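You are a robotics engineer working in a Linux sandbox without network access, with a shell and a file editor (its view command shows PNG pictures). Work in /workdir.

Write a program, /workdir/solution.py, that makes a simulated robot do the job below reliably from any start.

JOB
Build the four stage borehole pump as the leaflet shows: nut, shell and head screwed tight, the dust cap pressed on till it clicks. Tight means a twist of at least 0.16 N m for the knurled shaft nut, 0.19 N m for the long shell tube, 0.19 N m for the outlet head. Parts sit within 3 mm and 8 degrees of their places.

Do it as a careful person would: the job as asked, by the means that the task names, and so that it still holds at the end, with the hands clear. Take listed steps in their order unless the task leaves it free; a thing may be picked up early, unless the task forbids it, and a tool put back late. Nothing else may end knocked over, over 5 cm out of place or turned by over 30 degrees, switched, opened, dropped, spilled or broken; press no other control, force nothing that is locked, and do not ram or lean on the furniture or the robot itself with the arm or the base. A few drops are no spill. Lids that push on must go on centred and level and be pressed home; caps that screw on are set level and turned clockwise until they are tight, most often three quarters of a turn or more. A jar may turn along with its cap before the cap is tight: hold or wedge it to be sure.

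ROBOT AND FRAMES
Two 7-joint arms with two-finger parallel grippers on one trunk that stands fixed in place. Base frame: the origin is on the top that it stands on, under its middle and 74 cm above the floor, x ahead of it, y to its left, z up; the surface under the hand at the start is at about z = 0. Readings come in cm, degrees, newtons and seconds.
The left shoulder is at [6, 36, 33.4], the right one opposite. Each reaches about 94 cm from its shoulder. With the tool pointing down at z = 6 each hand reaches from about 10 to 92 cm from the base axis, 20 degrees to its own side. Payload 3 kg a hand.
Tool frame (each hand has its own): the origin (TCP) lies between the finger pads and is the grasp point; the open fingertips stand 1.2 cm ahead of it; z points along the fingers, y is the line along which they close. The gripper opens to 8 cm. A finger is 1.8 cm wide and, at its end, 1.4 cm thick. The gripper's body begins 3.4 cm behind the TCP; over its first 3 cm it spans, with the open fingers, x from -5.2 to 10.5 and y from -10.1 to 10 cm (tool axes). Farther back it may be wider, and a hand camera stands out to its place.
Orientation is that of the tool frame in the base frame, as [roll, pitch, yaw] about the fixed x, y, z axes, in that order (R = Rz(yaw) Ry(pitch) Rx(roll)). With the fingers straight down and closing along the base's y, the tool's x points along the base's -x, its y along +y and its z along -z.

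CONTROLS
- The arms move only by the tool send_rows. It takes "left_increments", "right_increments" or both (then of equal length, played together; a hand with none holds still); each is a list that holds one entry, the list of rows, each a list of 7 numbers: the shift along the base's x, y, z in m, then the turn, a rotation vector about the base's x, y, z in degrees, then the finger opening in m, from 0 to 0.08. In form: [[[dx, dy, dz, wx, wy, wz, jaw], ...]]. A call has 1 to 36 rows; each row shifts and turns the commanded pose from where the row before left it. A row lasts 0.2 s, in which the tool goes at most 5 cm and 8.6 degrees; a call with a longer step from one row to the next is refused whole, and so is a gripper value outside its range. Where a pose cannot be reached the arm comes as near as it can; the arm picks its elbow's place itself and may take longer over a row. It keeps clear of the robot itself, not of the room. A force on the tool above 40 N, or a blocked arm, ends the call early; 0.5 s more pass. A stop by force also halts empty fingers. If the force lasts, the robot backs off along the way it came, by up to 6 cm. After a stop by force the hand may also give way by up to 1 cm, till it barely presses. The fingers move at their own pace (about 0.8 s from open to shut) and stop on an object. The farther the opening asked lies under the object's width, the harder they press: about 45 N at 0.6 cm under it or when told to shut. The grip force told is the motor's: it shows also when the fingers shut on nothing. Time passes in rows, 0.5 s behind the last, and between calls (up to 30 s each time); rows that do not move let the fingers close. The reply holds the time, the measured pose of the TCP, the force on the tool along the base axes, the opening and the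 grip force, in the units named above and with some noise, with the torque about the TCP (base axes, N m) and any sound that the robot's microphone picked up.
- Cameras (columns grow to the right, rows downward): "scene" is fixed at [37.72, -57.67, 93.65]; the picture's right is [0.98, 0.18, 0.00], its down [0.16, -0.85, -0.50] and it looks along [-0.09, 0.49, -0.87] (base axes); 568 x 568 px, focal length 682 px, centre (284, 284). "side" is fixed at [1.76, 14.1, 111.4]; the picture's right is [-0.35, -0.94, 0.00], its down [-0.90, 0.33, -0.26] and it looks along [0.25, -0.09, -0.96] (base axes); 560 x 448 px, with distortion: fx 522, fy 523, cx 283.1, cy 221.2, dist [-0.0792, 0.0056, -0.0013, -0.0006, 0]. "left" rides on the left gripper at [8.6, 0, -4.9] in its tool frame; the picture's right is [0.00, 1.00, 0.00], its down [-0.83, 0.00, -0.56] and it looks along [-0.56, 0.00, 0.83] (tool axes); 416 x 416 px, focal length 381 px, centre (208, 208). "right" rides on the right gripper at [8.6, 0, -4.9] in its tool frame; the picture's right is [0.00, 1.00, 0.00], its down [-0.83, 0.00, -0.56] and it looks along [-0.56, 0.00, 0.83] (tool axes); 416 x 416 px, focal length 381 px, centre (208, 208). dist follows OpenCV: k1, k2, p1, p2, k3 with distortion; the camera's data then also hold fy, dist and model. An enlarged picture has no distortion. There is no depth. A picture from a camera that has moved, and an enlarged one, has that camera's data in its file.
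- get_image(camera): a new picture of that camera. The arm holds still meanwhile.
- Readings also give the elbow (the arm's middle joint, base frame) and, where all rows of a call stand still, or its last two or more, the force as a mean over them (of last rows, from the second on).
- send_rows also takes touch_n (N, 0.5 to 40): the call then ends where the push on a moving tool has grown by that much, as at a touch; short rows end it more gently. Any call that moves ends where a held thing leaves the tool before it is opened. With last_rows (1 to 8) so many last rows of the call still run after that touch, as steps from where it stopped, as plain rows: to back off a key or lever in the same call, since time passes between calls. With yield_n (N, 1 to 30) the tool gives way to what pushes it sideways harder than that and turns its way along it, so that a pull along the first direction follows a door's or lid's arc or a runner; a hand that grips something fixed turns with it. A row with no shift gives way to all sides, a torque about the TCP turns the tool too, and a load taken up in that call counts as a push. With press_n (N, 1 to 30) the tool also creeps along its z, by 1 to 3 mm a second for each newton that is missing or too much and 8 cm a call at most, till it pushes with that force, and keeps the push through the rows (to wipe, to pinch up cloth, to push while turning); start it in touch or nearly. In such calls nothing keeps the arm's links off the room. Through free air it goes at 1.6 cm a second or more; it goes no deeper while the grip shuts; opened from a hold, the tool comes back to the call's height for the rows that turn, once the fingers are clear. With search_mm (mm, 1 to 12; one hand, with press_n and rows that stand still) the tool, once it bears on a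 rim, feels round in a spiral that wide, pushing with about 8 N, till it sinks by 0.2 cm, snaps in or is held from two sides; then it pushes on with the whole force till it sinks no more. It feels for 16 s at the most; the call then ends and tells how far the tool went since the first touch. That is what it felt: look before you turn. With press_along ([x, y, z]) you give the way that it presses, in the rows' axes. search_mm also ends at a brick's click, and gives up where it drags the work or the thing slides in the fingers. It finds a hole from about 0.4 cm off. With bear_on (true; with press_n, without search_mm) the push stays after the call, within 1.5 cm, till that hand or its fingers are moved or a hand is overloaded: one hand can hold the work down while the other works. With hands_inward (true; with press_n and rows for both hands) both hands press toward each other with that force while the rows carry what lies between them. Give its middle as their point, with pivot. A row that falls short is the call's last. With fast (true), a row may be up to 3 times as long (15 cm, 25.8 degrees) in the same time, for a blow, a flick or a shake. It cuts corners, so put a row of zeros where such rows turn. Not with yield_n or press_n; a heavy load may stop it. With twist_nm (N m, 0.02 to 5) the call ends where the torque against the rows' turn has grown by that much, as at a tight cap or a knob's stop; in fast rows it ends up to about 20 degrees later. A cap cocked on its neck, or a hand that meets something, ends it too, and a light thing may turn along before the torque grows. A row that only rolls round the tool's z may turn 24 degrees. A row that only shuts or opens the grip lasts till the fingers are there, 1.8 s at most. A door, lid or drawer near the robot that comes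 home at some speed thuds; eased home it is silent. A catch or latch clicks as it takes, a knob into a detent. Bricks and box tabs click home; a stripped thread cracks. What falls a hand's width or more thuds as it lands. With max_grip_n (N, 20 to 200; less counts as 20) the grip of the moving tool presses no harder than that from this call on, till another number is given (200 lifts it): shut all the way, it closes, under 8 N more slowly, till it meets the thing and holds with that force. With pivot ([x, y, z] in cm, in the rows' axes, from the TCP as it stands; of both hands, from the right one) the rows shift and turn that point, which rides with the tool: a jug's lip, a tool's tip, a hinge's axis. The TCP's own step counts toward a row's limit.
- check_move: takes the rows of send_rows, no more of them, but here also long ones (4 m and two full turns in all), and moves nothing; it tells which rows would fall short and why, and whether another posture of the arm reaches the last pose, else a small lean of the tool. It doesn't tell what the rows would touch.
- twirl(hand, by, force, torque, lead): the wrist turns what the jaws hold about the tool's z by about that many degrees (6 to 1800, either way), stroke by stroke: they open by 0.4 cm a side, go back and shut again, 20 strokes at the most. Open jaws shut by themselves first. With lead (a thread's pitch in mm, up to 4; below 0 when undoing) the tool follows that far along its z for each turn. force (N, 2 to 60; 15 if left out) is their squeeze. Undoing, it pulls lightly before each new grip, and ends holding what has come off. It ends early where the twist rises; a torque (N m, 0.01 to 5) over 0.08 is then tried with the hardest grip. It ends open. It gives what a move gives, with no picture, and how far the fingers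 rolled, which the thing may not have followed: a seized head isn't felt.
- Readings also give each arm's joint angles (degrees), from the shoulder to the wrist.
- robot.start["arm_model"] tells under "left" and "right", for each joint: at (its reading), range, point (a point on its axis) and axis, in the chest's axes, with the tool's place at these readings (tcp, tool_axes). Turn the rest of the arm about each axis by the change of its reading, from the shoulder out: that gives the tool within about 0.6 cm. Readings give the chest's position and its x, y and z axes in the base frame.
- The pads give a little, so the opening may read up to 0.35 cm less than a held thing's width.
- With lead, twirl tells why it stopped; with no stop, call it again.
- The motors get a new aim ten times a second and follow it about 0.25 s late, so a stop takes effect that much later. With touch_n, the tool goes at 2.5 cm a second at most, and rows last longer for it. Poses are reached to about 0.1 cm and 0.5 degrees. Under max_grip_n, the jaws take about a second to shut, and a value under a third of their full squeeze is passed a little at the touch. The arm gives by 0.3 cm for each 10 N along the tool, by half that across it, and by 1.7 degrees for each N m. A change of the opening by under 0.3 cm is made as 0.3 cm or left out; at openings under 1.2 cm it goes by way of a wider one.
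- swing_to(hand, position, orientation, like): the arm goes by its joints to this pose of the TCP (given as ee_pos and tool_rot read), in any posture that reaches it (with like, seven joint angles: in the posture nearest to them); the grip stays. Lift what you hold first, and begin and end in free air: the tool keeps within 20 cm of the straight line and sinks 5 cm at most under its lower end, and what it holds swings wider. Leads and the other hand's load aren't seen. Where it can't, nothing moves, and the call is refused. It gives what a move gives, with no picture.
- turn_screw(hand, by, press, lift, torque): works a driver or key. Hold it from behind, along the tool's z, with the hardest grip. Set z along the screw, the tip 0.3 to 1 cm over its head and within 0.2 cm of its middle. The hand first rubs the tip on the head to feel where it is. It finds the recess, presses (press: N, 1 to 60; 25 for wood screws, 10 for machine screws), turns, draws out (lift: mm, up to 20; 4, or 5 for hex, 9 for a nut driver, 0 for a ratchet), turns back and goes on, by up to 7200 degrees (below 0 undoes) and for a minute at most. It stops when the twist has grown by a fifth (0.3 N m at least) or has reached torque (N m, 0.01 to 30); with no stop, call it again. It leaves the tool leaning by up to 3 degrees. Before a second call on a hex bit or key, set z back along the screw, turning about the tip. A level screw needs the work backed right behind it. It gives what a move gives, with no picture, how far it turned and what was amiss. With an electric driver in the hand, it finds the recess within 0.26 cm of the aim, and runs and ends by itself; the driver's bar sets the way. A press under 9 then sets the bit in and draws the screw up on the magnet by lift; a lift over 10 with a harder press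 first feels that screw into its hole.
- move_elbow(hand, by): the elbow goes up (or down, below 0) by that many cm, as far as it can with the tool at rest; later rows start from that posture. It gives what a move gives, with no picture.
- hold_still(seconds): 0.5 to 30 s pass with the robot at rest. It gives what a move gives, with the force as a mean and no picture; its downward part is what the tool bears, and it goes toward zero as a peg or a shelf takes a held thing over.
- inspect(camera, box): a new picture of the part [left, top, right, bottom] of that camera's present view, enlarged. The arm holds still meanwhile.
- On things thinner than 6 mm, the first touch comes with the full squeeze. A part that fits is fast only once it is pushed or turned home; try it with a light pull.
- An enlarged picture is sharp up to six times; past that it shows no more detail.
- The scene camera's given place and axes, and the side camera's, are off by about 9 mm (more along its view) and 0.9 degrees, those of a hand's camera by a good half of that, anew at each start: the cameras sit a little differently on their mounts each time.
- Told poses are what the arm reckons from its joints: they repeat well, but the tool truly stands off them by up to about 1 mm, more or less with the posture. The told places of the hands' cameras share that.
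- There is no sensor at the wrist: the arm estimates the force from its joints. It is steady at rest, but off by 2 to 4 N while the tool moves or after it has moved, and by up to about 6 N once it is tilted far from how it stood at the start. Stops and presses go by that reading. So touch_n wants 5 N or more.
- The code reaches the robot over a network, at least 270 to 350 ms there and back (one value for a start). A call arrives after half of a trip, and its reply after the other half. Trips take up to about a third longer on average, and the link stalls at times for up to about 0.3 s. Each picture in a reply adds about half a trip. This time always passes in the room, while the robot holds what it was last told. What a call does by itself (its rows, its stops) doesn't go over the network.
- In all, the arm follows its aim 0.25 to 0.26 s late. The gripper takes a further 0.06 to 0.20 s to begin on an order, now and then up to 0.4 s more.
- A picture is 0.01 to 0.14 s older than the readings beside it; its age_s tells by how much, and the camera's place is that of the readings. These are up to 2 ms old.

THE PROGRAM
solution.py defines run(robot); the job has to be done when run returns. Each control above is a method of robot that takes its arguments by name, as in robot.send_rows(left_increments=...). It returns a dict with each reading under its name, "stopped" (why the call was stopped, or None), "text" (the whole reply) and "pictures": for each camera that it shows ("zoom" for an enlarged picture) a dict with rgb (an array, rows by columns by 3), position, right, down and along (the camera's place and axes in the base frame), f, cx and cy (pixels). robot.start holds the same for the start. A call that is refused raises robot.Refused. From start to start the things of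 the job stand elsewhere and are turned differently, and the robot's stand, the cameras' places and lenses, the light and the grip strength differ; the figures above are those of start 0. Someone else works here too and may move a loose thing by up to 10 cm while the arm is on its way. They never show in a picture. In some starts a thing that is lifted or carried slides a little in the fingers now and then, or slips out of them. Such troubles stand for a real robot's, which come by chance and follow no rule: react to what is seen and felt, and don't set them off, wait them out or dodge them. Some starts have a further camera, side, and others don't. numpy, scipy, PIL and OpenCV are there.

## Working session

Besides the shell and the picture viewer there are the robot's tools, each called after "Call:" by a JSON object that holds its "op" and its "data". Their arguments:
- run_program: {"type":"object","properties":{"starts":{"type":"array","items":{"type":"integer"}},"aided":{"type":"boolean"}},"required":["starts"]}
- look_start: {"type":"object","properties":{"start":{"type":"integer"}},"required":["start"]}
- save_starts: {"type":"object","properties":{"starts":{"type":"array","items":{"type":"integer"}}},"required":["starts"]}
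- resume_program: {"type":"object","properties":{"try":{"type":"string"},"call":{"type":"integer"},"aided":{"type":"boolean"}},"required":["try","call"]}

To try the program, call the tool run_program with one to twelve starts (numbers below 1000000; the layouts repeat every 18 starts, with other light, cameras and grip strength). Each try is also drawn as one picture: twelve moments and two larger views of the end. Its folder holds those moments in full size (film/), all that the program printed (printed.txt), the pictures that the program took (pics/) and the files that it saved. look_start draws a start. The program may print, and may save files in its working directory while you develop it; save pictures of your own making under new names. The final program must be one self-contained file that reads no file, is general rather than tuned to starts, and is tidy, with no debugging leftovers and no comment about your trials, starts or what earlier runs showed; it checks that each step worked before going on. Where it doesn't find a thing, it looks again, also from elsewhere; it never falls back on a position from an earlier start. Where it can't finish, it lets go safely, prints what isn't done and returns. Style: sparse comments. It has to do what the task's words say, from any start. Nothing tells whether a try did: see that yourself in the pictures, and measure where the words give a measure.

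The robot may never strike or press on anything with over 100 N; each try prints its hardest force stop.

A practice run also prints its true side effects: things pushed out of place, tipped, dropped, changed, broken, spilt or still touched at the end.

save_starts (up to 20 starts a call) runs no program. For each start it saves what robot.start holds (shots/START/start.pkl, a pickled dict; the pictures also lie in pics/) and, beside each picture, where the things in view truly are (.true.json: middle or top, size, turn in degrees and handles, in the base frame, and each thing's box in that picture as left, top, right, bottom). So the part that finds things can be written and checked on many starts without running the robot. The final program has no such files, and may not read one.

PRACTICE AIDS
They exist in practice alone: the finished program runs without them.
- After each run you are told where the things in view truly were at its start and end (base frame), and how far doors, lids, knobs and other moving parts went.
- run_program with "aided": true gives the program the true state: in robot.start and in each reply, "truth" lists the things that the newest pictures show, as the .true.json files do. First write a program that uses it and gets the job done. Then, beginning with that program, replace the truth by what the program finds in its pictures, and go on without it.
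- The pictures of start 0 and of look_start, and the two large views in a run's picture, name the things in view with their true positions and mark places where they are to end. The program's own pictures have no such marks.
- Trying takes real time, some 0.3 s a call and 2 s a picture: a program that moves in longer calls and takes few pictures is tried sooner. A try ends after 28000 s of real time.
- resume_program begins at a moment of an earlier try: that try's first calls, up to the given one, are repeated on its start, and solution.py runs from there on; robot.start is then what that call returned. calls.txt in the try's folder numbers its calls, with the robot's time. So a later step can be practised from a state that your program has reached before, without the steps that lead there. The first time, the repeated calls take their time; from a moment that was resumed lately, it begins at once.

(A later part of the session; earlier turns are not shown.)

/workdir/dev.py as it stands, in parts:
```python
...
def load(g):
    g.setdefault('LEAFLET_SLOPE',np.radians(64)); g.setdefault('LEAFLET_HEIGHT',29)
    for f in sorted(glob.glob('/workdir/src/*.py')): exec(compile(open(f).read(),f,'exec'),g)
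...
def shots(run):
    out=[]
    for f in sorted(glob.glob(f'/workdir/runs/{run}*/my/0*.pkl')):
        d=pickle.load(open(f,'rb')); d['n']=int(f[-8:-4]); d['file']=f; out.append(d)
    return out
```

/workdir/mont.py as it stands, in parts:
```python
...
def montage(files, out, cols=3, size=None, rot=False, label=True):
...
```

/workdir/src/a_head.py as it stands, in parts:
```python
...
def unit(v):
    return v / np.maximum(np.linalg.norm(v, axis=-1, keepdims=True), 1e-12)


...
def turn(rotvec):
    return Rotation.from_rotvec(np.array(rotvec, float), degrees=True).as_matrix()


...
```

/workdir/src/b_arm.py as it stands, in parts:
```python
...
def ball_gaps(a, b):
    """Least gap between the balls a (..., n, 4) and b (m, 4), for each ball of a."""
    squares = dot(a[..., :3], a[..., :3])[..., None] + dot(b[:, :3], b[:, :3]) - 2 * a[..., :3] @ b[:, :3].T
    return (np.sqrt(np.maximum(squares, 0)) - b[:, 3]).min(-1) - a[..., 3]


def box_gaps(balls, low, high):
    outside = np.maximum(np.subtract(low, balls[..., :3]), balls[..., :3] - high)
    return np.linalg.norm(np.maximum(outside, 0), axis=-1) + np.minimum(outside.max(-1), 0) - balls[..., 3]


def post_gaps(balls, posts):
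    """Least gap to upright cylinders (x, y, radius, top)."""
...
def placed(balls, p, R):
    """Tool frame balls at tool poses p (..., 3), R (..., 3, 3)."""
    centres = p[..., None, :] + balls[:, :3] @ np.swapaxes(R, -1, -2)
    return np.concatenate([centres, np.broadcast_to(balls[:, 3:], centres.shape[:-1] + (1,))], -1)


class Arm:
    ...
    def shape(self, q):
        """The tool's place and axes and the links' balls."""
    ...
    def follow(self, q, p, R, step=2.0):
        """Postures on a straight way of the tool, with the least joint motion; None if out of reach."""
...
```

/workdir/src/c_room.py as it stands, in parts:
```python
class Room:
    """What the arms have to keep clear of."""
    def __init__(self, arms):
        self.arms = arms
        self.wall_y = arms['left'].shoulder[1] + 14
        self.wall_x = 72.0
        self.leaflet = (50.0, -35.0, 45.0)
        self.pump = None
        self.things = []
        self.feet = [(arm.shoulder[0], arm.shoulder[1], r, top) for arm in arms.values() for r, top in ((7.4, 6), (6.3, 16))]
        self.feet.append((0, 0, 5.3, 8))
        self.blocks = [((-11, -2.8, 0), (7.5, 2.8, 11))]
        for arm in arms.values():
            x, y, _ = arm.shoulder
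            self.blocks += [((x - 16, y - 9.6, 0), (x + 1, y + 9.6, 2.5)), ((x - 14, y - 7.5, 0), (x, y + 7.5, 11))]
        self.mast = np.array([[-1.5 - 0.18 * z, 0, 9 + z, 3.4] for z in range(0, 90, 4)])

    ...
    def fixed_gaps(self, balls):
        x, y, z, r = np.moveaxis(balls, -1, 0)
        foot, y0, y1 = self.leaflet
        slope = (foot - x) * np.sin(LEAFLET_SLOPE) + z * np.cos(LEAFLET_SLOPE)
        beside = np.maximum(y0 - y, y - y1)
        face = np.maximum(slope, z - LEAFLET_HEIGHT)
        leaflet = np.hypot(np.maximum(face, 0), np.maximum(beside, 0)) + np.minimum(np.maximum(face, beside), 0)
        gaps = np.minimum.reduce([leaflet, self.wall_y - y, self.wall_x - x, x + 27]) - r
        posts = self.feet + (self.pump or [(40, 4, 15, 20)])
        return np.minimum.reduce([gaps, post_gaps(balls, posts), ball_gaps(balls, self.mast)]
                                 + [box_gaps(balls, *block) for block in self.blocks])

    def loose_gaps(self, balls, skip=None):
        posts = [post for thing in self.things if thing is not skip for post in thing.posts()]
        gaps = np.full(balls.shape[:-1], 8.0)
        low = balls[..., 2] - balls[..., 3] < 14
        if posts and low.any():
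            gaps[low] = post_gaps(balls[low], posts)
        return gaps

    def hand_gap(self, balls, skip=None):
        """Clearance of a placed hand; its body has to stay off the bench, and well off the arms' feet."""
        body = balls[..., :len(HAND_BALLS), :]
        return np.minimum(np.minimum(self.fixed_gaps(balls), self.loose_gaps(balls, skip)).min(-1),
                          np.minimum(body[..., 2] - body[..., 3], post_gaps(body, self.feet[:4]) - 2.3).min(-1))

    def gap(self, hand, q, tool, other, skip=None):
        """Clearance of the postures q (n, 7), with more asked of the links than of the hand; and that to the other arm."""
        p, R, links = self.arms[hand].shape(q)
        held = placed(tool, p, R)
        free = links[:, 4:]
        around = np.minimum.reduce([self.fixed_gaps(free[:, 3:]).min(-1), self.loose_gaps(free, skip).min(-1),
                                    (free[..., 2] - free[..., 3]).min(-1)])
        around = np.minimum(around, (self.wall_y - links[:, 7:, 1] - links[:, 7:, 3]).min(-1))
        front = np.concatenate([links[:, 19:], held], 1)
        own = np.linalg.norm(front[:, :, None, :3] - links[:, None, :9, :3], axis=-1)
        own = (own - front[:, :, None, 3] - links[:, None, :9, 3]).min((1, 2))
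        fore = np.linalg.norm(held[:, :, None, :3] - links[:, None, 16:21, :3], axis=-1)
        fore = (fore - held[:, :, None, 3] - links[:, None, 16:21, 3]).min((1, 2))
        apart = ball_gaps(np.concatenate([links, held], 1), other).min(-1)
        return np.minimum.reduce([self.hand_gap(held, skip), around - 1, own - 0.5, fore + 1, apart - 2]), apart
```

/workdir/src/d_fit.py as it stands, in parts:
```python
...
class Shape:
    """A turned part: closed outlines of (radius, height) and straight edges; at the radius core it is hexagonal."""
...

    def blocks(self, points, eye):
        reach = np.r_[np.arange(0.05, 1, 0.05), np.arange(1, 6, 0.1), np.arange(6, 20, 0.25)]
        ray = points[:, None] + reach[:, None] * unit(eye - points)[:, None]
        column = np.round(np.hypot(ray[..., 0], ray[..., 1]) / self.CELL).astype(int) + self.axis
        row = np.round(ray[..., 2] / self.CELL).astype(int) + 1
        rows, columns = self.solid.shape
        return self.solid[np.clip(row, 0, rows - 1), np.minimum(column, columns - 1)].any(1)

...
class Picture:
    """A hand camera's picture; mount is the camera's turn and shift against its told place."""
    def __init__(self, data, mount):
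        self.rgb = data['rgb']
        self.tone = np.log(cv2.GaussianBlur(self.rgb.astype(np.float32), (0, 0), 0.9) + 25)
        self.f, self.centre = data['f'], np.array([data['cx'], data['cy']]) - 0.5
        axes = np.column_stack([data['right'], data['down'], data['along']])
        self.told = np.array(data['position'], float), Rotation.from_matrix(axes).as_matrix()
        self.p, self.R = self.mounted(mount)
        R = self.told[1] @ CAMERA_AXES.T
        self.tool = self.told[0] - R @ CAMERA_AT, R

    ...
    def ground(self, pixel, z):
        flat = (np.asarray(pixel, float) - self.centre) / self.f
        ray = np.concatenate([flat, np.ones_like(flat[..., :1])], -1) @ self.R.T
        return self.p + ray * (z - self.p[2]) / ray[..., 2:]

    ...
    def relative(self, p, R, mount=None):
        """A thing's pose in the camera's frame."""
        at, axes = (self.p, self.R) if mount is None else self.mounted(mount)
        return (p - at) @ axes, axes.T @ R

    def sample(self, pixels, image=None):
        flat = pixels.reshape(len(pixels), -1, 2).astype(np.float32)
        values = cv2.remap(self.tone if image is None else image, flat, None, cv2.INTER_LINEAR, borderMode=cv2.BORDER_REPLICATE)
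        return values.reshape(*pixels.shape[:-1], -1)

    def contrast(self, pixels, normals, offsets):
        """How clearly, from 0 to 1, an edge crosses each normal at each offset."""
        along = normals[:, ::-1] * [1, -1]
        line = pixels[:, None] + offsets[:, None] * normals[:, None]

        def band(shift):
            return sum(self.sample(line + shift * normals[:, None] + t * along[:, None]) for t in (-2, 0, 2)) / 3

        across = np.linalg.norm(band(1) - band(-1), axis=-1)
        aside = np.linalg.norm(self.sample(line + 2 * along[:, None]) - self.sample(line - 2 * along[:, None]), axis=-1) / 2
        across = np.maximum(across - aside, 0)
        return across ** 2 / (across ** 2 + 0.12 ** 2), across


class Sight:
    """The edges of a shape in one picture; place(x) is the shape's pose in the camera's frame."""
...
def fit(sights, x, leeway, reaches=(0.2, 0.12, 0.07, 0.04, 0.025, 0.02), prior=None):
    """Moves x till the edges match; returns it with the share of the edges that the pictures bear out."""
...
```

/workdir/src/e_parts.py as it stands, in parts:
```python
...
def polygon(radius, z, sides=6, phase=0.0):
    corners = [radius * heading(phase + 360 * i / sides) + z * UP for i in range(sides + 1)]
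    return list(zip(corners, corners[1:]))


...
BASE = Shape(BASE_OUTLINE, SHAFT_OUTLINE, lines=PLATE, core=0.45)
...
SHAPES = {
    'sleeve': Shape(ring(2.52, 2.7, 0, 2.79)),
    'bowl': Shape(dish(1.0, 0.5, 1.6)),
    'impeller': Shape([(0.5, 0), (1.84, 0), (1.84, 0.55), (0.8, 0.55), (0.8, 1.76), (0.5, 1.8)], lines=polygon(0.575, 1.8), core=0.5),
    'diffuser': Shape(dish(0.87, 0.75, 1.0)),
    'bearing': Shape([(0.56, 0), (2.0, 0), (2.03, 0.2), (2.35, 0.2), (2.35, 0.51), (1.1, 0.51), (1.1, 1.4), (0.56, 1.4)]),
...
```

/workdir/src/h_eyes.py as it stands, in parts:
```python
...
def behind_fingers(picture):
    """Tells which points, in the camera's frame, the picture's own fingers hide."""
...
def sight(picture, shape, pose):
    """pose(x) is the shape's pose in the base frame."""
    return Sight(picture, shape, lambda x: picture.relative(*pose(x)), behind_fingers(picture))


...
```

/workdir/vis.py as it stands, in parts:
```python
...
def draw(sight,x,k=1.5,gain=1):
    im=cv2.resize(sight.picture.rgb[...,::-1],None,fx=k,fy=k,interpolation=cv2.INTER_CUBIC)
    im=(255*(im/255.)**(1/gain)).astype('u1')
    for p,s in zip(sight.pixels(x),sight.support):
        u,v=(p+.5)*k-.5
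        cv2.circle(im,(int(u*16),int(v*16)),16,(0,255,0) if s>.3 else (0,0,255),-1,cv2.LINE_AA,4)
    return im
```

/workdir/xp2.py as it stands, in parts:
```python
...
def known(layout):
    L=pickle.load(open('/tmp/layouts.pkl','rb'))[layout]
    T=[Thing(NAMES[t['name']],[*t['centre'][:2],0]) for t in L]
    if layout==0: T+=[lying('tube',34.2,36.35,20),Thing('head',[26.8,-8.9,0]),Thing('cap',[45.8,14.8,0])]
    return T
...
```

View /workdir/v/a.png

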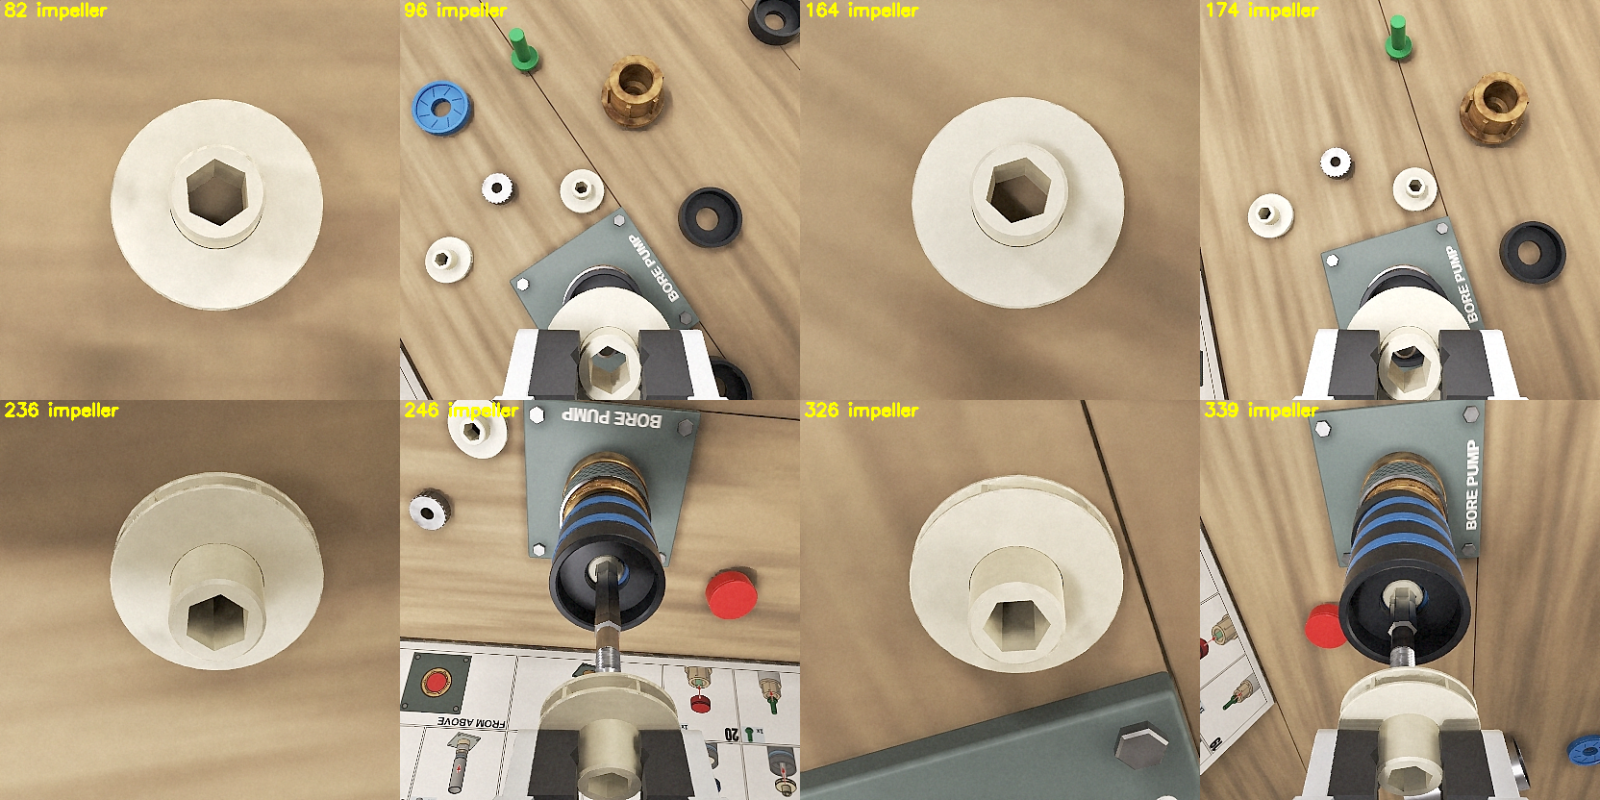

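```bash
cd /workdir; cat > /tmp/lib.py <<'E'
import dev; dev.load(globals()); exec(open('/workdir/xp2.py').read())
from vis import *; from mont import montage
def pic(d,mount):
    p=Picture(d['pic'],np.array(mount)); h=d['cam']; p.hand=h; p.width=d['r'][h+'_grip_width']; return p
def get(run,n): return [d for d in dev.shots(run) if d['n']==n][0]
E
cat > /tmp/t.py <<'E'
exec(open('/tmp/lib.py').read())
M=[-0.23,-0.28,-0.18,-0.24,-0.05,0.52]
S=Shape([(0.5,0),(1.85,0),(1.85,.12),(.8,.12),(.8,.48),(1.85,.48),(1.85,.6),(0.8,.6),(0.8,1.7),(.7,1.8),(0.5,1.8)],lines=polygon(0.575,1.8),core=0.5)
ims=[]
for n,x in ((82,[37.79,-36.51,0,63.7]),(164,[27.09,-25.37,0,16.5]),(236,[47.18,-5.75,0,-14.75]),(326,[34.93,-4.6,0,45])):
    p=pic(get('019',n),M); s=sight(p,S,lambda x:(x[:3],turn([0,0,x[3]])))
    x,sup=fit([s],x,[1,1,.1,20],(.15,.08,.04,.03,.02)); print(x,sup); ims.append(draw(s,x,1.5,.7))
print(p.rgb.shape)
montage([i[100:-100,100:-100] for i in ims],'v/a.png',2,700)
E
python3 - < /tmp/t.py
```

```text
[ 37.79 -36.51   0.14  65.23] 0.6796217619873771
[ 27.09 -25.37   0.17  17.31] 0.7078883663110239
[ 47.09  -5.75   0.04 -15.39] 0.5598058856378484
[34.93 -4.64  0.06 44.65] 0.5609547905739352
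(416, 416, 3)
```

View /workdir/v/a.png

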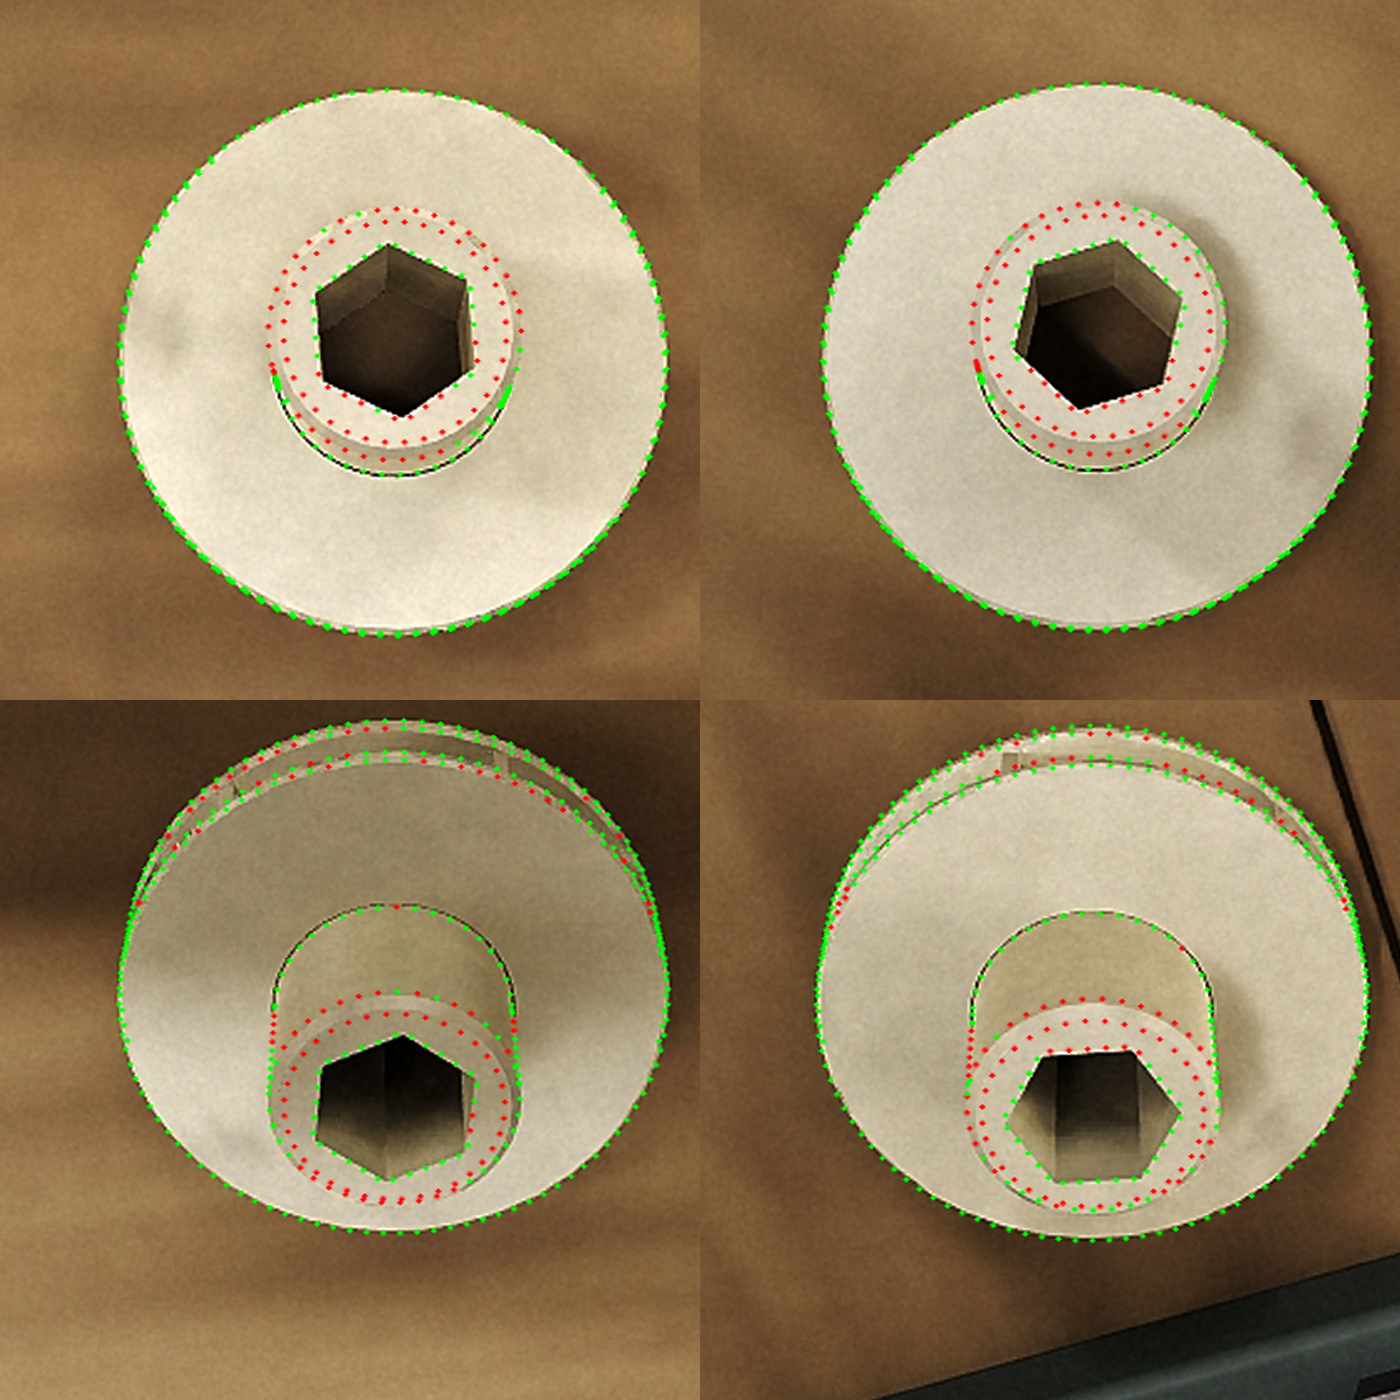

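```bash
cd /workdir; grep -n "== diffuser \[  3.7" -A22 runs/019_start0/my/log.txt | cut -c1-330; ls -la --time-style=full-iso runs/019_start0/my/start.pkl runs/019_start0/film.png | cut -c30-
```

```text
340:== diffuser [  3.7 -21.6   0. ] 1.79 ('left', 260, -20) [ 79.  23.  10. 138. -12.  -1.  -1.]
341-  [256] 448.6 swing_to r dq 1  -> [36.09, -61.27, 41.58] [179.8, -0.2, 140.0] F[-0.2, 0.7, -1.6] Tz0.23 w2.95 0.1
342-  [257] 449.9 send_rows l n1 d[0.0, 0.0, 0.0] w[0.0, 0.0, 0.0] j6.7  -> [44.59, 36.0, 58.0] [177.6, 6.4, 159.8] F[-2.1, 1.1, -0.2] Tz0.11 w6.76 0.0
343-  [258] 453.1 swing_to l dq 4  -> [54.22, 16.46, 39.99] [-180.0, -0.2, 87.9] F[-1.5, 1.7, 0.2] Tz-0.07 w6.76 0.0
344-  REFUSED swing_to it found no way there; nothing moved {'position': [9.3, -14.7, 12.2], 'orientation': [180.0, 20.0, 80.0], 'like': [56.4, 14.8, 26.3, 147.5, -9.3, 0.2, -9.9]} [17.6, -7.1, 4.3, 116.7, 0.4, 70.5, -70.4]
345-  [259] 457.1 swing_to l dq 2  -> [20.52, -4.69, 25.21] [-180.0, 19.9, 80.1] F[-1.1, 2.5, -1.9] Tz0.24 w6.76 0.0
346-  [260] 460.3 send_rows l n10 d[-16.45, -14.61, -16.0] w[0.0, -0.0, 0.0] j6.7  -> [7.39, -16.41, 12.4] [-179.9, 19.9, 80.0] F[-0.1, 0.7, 0.0] Tz0.02 w6.76 0.1
347-      >> left hand out of reach, approached as far as the arm can: row 9 (row 9: the arm would meet the robot's body; short by 2.7 cm and 0.0 degrees)
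348-  [261] 461.7 hold_still l  {'seconds': 0.5} -> [7.43, -16.4, 12.41] [-179.9, 19.9, 80.0] F[0.0, 0.6, -0.1] Tz0.02 w6.76 0.1
349-  [262] inspect left diffuser
350-located diffuser [  3.62 -21.63   0.05   9.96] 0.62
351-  [263] check every row is in reach
352-  [264] 464.1 send_rows l n12 d[-3.76, -5.13, -9.28] w[-0.1, -0.1, 0.0] j6.7 {'touch_n': 9} -> [7.44, -16.39, 12.35] [-179.9, 19.9, 80.1] F[-2.1, 1.2, -1.3] Tz0.2 w6.76 0.1
353-      >> stopped in row 1 (left hand): the arm was blocked (arm near the robot's body); the commanded pose is now the measured one
354-  [265] 465.2 send_rows l n1 d[-0.05, -0.02, 0.05] w[0.0, 0.0, 0.0] j6.7  -> [7.43, -16.4, 12.35] [-179.9, 19.9, 80.0] F[-2.0, 1.0, -1.3] Tz0.18 w6.76 0.0
355-amiss blocked
356-== diffuser [  3.6 -21.6   0.1] 1.67 ('left', 240, -20) [ 62.  25.  27. 137.   2.   4. -37.]
357-  [266] 467.2 send_rows l n1 d[0.0, 0.0, 0.0] w[0.0, 0.0, 0.0] j6.7  -> [7.43, -16.4, 12.35] [-179.9, 19.9, 80.0] F[-2.0, 1.1, -1.2] Tz0.2 w6.76 0.0
358-  [267] 469.2 send_rows l n3 d[5.28, 4.64, 3.0] w[0.0, -0.1, 0.0] j6.7  -> [12.64, -11.73, 15.45] [-179.9, 19.9, 80.0] F[-1.9, 0.7, -1.5] Tz-0.09 w6.76 0.1
359-  [268] 471.0 swing_to l dq 1  -> [9.89, -14.91, 12.32] [-180.0, 19.9, 59.9] F[-0.8, 2.2, -2.0] Tz0.07 w6.76 0.1
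360-  [269] 473.0 send_rows l n3 d[-5.16, -4.73, -3.0] w[0.0, 0.0, -0.0] j6.7  -> [4.82, -19.65, 9.34] [180.0, 19.8, 60.1] F[-1.6, 1.5, 1.1] Tz0.1 w6.76 0.0
361-  [270] 474.4 hold_still l  {'seconds': 0.5} -> [4.8, -19.65, 9.29] [180.0, 19.9, 60.0] F[-1.4, 1.2, 1.4] Tz0.12 w6.76 0.1
362-  [271] inspect left diffuser
457 1970-01-01 00:00:00.000000000 +0000 runs/019_start0/film.png
057 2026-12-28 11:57:42.421075531 +0000 runs/019_start0/my/start.pkl
```

```bash
cd /workdir; cat > /tmp/t.py <<'E'
exec(open('/tmp/lib.py').read()); import re
st=pickle.load(open(f'shots/0/start.pkl','rb')); arms={h:Arm(st,h) for h in HANDS}; room=Room(arms)
c=pickle.load(open('/workdir/runs/014_start0/checks.pkl','rb'))
out=[]
for r in c:
    m=re.search(r"row (\d): (.*?); short by ([\d.]+) cm",r['text'])
    if not m or "robot's body" not in m[2]: continue
    s=float(m[3]); P=r['T']+unit(r['p']-r['T'])*s
    B=placed(HAND_BALLS,P,r['R'])
    if post_gaps(B,room.feet[:4]).min()<6: continue
    out.append((round(box_gaps(B,*room.blocks[0]).min(),1),round(post_gaps(B,room.feet[4:]).min(),1),round(ball_gaps(B,room.mast).min(),1),round(min(box_gaps(B,*k).min() for k in room.blocks[1:]),1)))
print(' | '.join(' '.join(map(str,o)) for o in sorted(out)))
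E
python3 - < /tmp/t.py
```

```text
-3.5 -0.2 1.4 11.9 | -3.0 0.1 1.4 20.0 | -2.9 0.3 2.0 13.1 | -2.8 0.4 -1.2 18.3 | -2.8 0.7 2.1 12.4 | -2.6 1.2 0.9 17.6 | -2.5 -0.2 1.6 10.6 | -2.5 -0.1 -1.2 18.6 | -2.5 0.5 1.1 16.3 | -2.5 1.0 1.0 18.4 | -2.4 -1.0 2.6 6.1 | -2.4 -0.2 1.6 10.6 | -2.3 -2.0 0.8 12.1 | -2.2 0.8 0.9 16.3 | -2.0 1.1 2.1 17.8 | -2.0 1.3 1.4 17.0 | -1.8 0.5 1.1 12.7 | -1.8 1.2 -0.2 19.2 | -1.8 1.2 -0.1 18.0 | -1.7 -0.6 0.5 9.7 | -1.7 0.5 1.1 12.7 | -1.7 1.2 -0.6 11.5 | -1.7 1.3 0.7 20.7 | -1.7 2.0 1.1 14.7 | -1.6 0.3 1.3 12.2 | -1.6 0.8 0.4 17.3 | -1.6 0.8 3.5 17.1 | -1.5 -0.1 3.2 6.9 | -1.5 1.5 0.7 17.8 | -1.4 1.6 0.4 15.5 | -1.3 1.1 4.1 6.1 | -1.1 -0.2 0.7 8.3 | -1.1 1.9 3.7 17.5 | -1.0 0.0 0.7 13.6 | -1.0 2.0 0.1 17.8 | -1.0 2.0 0.1 19.9 | -1.0 2.0 0.5 14.5 | -1.0 2.0 0.6 14.7 | -0.9 -0.5 0.4 8.5 | -0.9 2.4 3.3 17.6 | -0.8 1.1 3.1 16.7 | -0.8 1.2 4.2 5.7 | -0.8 2.7 -0.8 17.5 | -0.6 2.4 0.1 20.2 | -0.5 2.5 0.0 17.7 | -0.5 2.5 0.9 21.6 | -0.4 -1.2 0.7 7.5 | -0.4 1.0 -0.1 9.9 | -0.4 1.7 3.8 15.9 | -0.4 2.6 -0.5 15.2 | -0.4 2.6 0.2 16.6 | -0.4 3.1 -0.9 17.6 | -0.1 2.9 -0.5 15.7 | -0.1 2.9 -0.1 14.4 | -0.1 3.4 -0.9 17.6 | 0.0 3.0 0.9 15.8 | -0.0 3.5 -1.0 16.9 | 0.1 3.1 -0.1 8.2 | 0.1 3.1 0.1 16.6 | 0.1 3.1 1.9 8.9 | 0.5 3.5 -1.3 18.0 | 0.5 3.5 0.2 11.0 | 0.5 3.6 2.4 7.5 | 0.6 -0.8 0.9 9.8 | 0.7 1.7 4.0 8.6 | 0.8 3.5 -1.0 8.6 | 1.3 4.2 -1.4 20.4 | 1.3 5.0 6.7 18.1 | 1.4 4.4 -0.2 12.7 | 1.5 4.5 0.4 19.5 | 1.5 4.6 2.0 19.6 | 1.6 4.6 0.2 17.6 | 1.6 4.7 2.7 19.8 | 1.7 4.7 -0.2 15.2 | 1.7 4.7 0.2 14.6 | 1.7 4.7 0.5 18.4 | 1.7 5.6 -1.6 13.2 | 1.8 4.3 -0.4 17.0 | 1.8 4.8 -0.2 14.2 | 1.8 4.8 0.8 20.9 | 2.1 5.7 7.9 18.1 | 2.2 1.8 4.0 6.5 | 2.3 5.3 -0.3 18.2 | 2.4 5.5 3.1 17.3 | 3.5 6.5 -0.5 16.0 | 3.6 6.6 -0.6 19.1 | 8.2 11.5 12.1 13.2
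```

```bash
cd /workdir; cat > /tmp/t.py <<'E'
exec(open('/tmp/lib.py').read()); import re
st=pickle.load(open(f'shots/0/start.pkl','rb')); arms={h:Arm(st,h) for h in HANDS}; room=Room(arms)
c=pickle.load(open('/workdir/runs/014_start0/checks.pkl','rb'))
import matplotlib; matplotlib.use('Agg'); import matplotlib.pyplot as plt
fig,ax=plt.subplots(1,3,figsize=(16,6))
def add(h,q,col):
    p,R,L=arms[h].shape(q); B=np.vstack([L[9:],placed(HAND_BALLS,p,R)])
    for a,x0 in zip(ax,(0,-2,-4)):
        a.plot(np.hypot(B[:,0]-x0,B[:,1])-B[:,3],B[:,2],'.',color=col,ms=3 if col=='b' else 9); a.set_xlim(-3,14); a.grid(True)
for r in c:
    m=re.search(r"row (\d): (.*?); short by ([\d.]+) cm",r['text'])
    s=float(m[3]) if m else 0; P=r['T']+unit(r['p']-r['T'])*s
    w=arms[r['h']].follow(r['q'],P,r['R'])
    if w is not None: add(r['h'],w[-1],'b')
d=get('019',262); add('left',np.array(d['r']['left_joint angles']),'r'); print(d['r']['left_joint angles'],d['r']['right_joint angles'])
d=get('019',271); add('left',np.array(d['r']['left_joint angles']),'g')
plt.savefig('v/a.png',dpi=80)
E
python3 - < /tmp/t.py
```

```text
Traceback (most recent call last):
  File "<stdin>", line 4, in <module>
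ModuleNotFoundError: No module named 'matplotlib'
```

View /workdir/v/a.png

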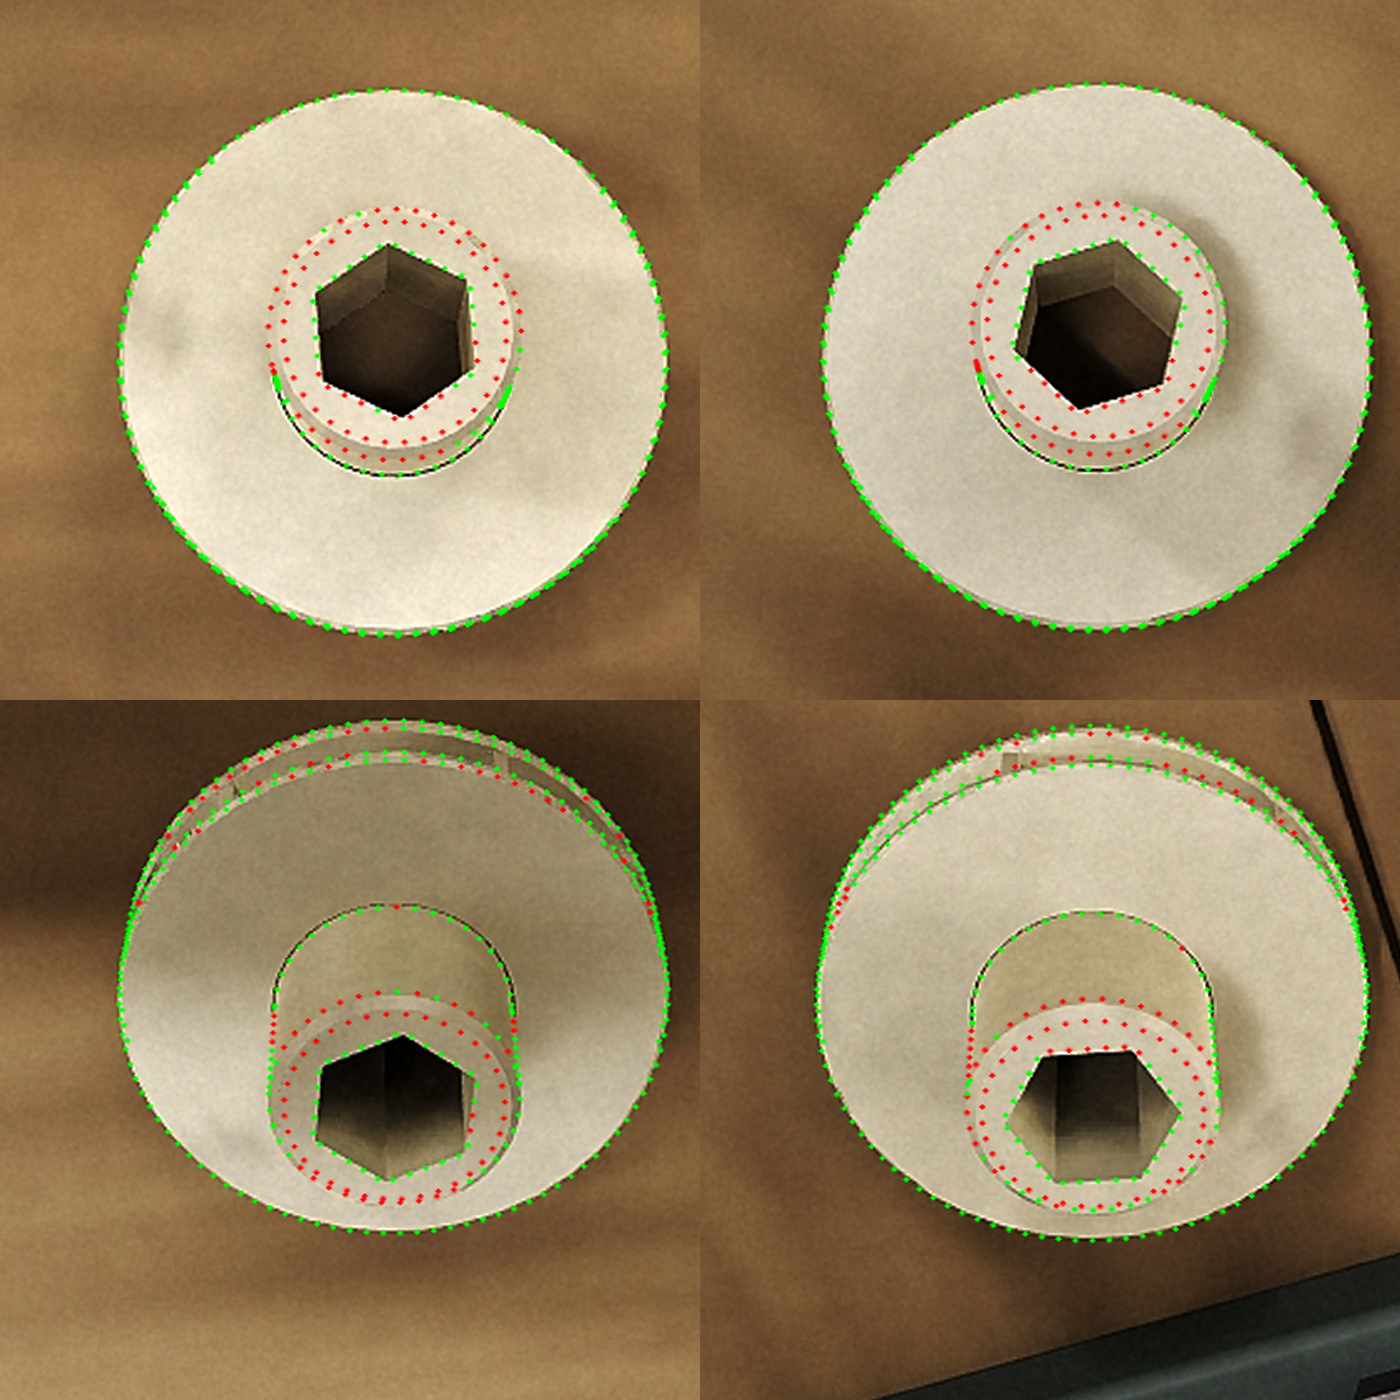

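```bash
cd /workdir; cat > /tmp/t.py <<'E'
exec(open('/tmp/lib.py').read()); import re
st=pickle.load(open(f'shots/0/start.pkl','rb')); arms={h:Arm(st,h) for h in HANDS}; room=Room(arms)
c=pickle.load(open('/workdir/runs/014_start0/checks.pkl','rb'))
def balls(h,q):
    p,R,L=arms[h].shape(q); return np.vstack([L[9:],placed(HAND_BALLS,p,R)])
A=[]
for r in c:
    m=re.search(r"row (\d): (.*?); short by ([\d.]+) cm",r['text'])
    s=float(m[3]) if m else 0; P=r['T']+unit(r['p']-r['T'])*s
    w=arms[r['h']].follow(r['q'],P,r['R'])
    if w is not None: A.append(balls(r['h'],w[-1]))
A=np.vstack(A); D=[balls('left',np.array(get('019',n)['r']['left_joint angles'])) for n in(262,271)]
print(get('019',262)['r']['left_joint angles'])
for z in range(4,56,4):
    print(z,[[round(float((np.hypot(B[:,0]-x0,B[:,1])-B[:,3])[(B[:,2]>=z)&(B[:,2]<z+4)].min(initial=99)),1) for B in [A]+D] for x0 in(0,-3)])
E
python3 - < /tmp/t.py
```

```text
[57.6, 16.7, 25.8, 143.9, -21.1, 2.3, 2.2]
4 [[4.3, 99.0, 99.0], [3.4, 99.0, 99.0]]
8 [[1.3, 99.0, 12.2], [1.5, 99.0, 14.5]]
12 [[-0.5, 8.7, 11.8], [2.2, 11.3, 11.8]]
16 [[-0.2, 10.5, 10.7], [1.6, 11.2, 10.8]]
20 [[-3.5, 9.8, 9.8], [-4.3, 10.1, 10.4]]
24 [[-2.9, 8.4, 2.2], [-2.1, 9.1, 4.6]]
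28 [[-3.7, 4.9, 11.0], [-3.9, 7.9, 13.9]]
32 [[-3.3, 15.5, 9.8], [-2.2, 18.5, 11.8]]
36 [[-3.8, 6.6, 10.9], [-3.1, 8.9, 13.9]]
40 [[-2.9, 15.0, 7.0], [-1.0, 18.0, 10.0]]
44 [[-1.8, 10.9, 3.5], [1.1, 13.8, 6.4]]
48 [[0.2, 7.9, 99.0], [2.2, 10.6, 99.0]]
52 [[-0.0, 9.6, 5.2], [2.1, 12.0, 7.9]]
```

```bash
cd /workdir; python3 - <<'E'
def sub(f,a,b):
    s=open(f).read(); assert a in s,(f,a); open(f,'w').write(s.replace(a,b))
sub('src/c_room.py','''        posts = self.feet + (self.pump or [(40, 4, 15, 20)])
        return np.minimum.reduce([gaps, post_gaps(balls, posts), ball_gaps(balls, self.mast)]
                                 + [box_gaps(balls, *block) for block in self.blocks])
''','''        return np.minimum(gaps, post_gaps(balls, self.pump))

    def stand_gaps(self, balls):
        return np.minimum.reduce([post_gaps(balls, self.feet), ball_gaps(balls, self.mast)]
                                 + [box_gaps(balls, *block) for block in self.blocks])
''')
sub('src/c_room.py',"self.pump = None","self.pump = [(40, 4, 15, 20)]")
sub('src/c_room.py','''        """Clearance of a placed hand; its body has to stay off the bench, and well off the arms' feet."""
        body = balls[..., :len(HAND_BALLS), :]
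        return np.minimum(np.minimum(self.fixed_gaps(balls), self.loose_gaps(balls, skip)).min(-1),
                          np.minimum(body[..., 2] - body[..., 3], post_gaps(body, self.feet[:4]) - 2.3).min(-1))
''','''        """Clearance of a placed hand; its body has to stay off the bench, and well off the robot's stand."""
        body = np.arange(balls.shape[-2]) < len(HAND_BALLS)
        return np.minimum.reduce([self.fixed_gaps(balls), self.loose_gaps(balls, skip), self.stand_gaps(balls) - 2.3 * body,
                                  np.where(body, balls[..., 2] - balls[..., 3], np.inf)]).min(-1)
''')
sub('src/c_room.py',"around = np.minimum.reduce([self.fixed_gaps(free[:, 3:]).min(-1), self.loose_gaps(free, skip).min(-1),\n                                    (free[..., 2] - free[..., 3]).min(-1)])",
"around = np.minimum.reduce([self.fixed_gaps(free[:, 3:]).min(-1), self.stand_gaps(free[:, 3:]).min(-1) - 1,\n                                    self.loose_gaps(free, skip).min(-1), (free[..., 2] - free[..., 3]).min(-1)])")
# unbiased edges
sub('src/d_fit.py',"self.tone = np.log(cv2.GaussianBlur(self.rgb.astype(np.float32), (0, 0), 0.9) + 25)","self.tone = cv2.GaussianBlur(self.rgb.astype(np.float32), (0, 0), 0.9) + 25")
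sub('src/d_fit.py','''        across = np.linalg.norm(band(1) - band(-1), axis=-1)
        aside = np.linalg.norm(self.sample(line + 2 * along[:, None]) - self.sample(line - 2 * along[:, None]), axis=-1) / 2
        across = np.maximum(across - aside, 0)
        return across ** 2 / (across ** 2 + 0.12 ** 2), across
''','''        one, other = band(1), band(-1)
        aside = np.linalg.norm(np.log(self.sample(line + 2 * along[:, None]) / self.sample(line - 2 * along[:, None])), axis=-1)
        across = np.maximum(np.linalg.norm(np.log(one / other), axis=-1) - aside / 2, 0)
        return across ** 2 / (across ** 2 + 0.12 ** 2), np.linalg.norm(one - other, axis=-1)
''')
sub('src/d_fit.py','"""How clearly, from 0 to 1, an edge crosses each normal at each offset."""','"""How clearly, from 0 to 1, an edge crosses each normal at each offset, and how steep it is."""')
sub('src/d_fit.py','''    def blocks(self, points, eye):
        reach = np.r_[np.arange(0.05, 1, 0.05), np.arange(1, 6, 0.1), np.arange(6, 20, 0.25)]
''','''    def blocks(self, points, eye):
        """Tells which points the part hides from eye, all in the part's frame."""
        reach = np.r_[np.arange(0.05, 1, 0.05), np.arange(1, 6, 0.1), np.arange(6, 36, 0.2)]
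''')
sub('src/e_parts.py',"Shape([(0.5, 0), (1.84, 0), (1.84, 0.55), (0.8, 0.55), (0.8, 1.76), (0.5, 1.8)], lines=polygon(0.575, 1.8), core=0.5)",
"Shape([(0.5, 0), (1.85, 0), (1.85, 0.6), (0.8, 0.6), (0.8, 1.7), (0.74, 1.8), (0.5, 1.8)],\n                      lines=polygon(0.565, 1.8), core=0.5)")
E
cat > /tmp/t.py <<'E'
exec(open('/tmp/lib.py').read())
import time
D=dev.shots('019'); M={}
for h in HANDS:
    P=[pic(d,np.zeros(6)) for d in D if d['tag']=='cal' and d['cam']==h]
    S=[Sight(p,BASE,lambda x,p=p:p.relative(x[:3],turn([0,0,x[3]]),x[4:]),behind_fingers(p)) for p in P]
    t0=time.time()
    x,sup=fit(S,[38.9,3.6,0,0,*np.zeros(6)],[1,1,.1,2,1,1,1,.5,.5,.5],(0.7,0.5,0.35,0.25,0.15,0.1,0.06,0.04,0.03)); print(h,x,sup,time.time()-t0); M[h]=x[4:]
    if h=='right': montage([draw(s,x,2,1.1) for s in S],'v/a.png',2,750)
pickle.dump(M,open('/tmp/M19.pkl','wb'))
K=known(0)
for d in D:
    if d['tag'] in SHAPES and d['pic']['f']>400:
        p=pic(d,M[d['cam']]); c=p.ground([208,208],1); t=min([t for t in K if t.kind==d['tag']],key=lambda t:np.linalg.norm(t.p-c))
        s=sight(p,t.shape,lambda x:(x[:3],turn([0,0,x[3]])))
        x,sup=max((fit([s],[*t.p,a],[1,1,.5,20],(.25,.15,.08,.04,.03,.02)) for a in ((0,20,40) if t.kind=='impeller' else (0,))),key=lambda f:f[1]); print(d['n'],d['cam'][0],t.kind,round(np.degrees(np.arcsin(p.tool[1][2,0]))),x[:3]-t.p,round(sup,2))
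E
python3 - < /tmp/t.py
```

```text
left [38.47  3.98  0.07  0.24 -0.09  0.66  0.05  0.22  0.16 -0.56] 0.5942731080559431 0.946702241897583
right [38.39  3.94 -0.11  0.3  -0.22 -0.29 -0.17 -0.24 -0.04  0.5 ] 0.6460537838481071 0.8727817535400391
31 r sleeve 45 [-0.1  -0.07 -0.  ] 0.75
56 r bowl 45 [-0.07 -0.06  0.06] 0.73
82 r impeller 45 [-0.11 -0.11  0.11] 0.7
111 r diffuser 45 [-0.11 -0.13  0.05] 0.76
138 r bowl 45 [-0.02 -0.07  0.06] 0.79
164 r impeller 45 [-0.11 -0.07  0.14] 0.72
188 l diffuser 45 [ 0.01 -0.08  0.1 ] 0.6
210 l bowl 45 [-0.04 -0.04  0.11] 0.69
236 r impeller 0 [-0.21 -0.05  0.04] 0.63
262 l diffuser -20 [-0.06  0.02  0.1 ] 0.59
271 l diffuser -20 [-0.05  0.02  0.09] 0.62
300 l bowl 0 [-0.06 -0.06  0.11] 0.71
326 r impeller 0 [-0.07 -0.11  0.03] 0.62
354 r diffuser -27 [-0.04 -0.04 -0.05] 0.6
382 r bearing 20 [-0.16 -0.09 -0.01] 0.63
```

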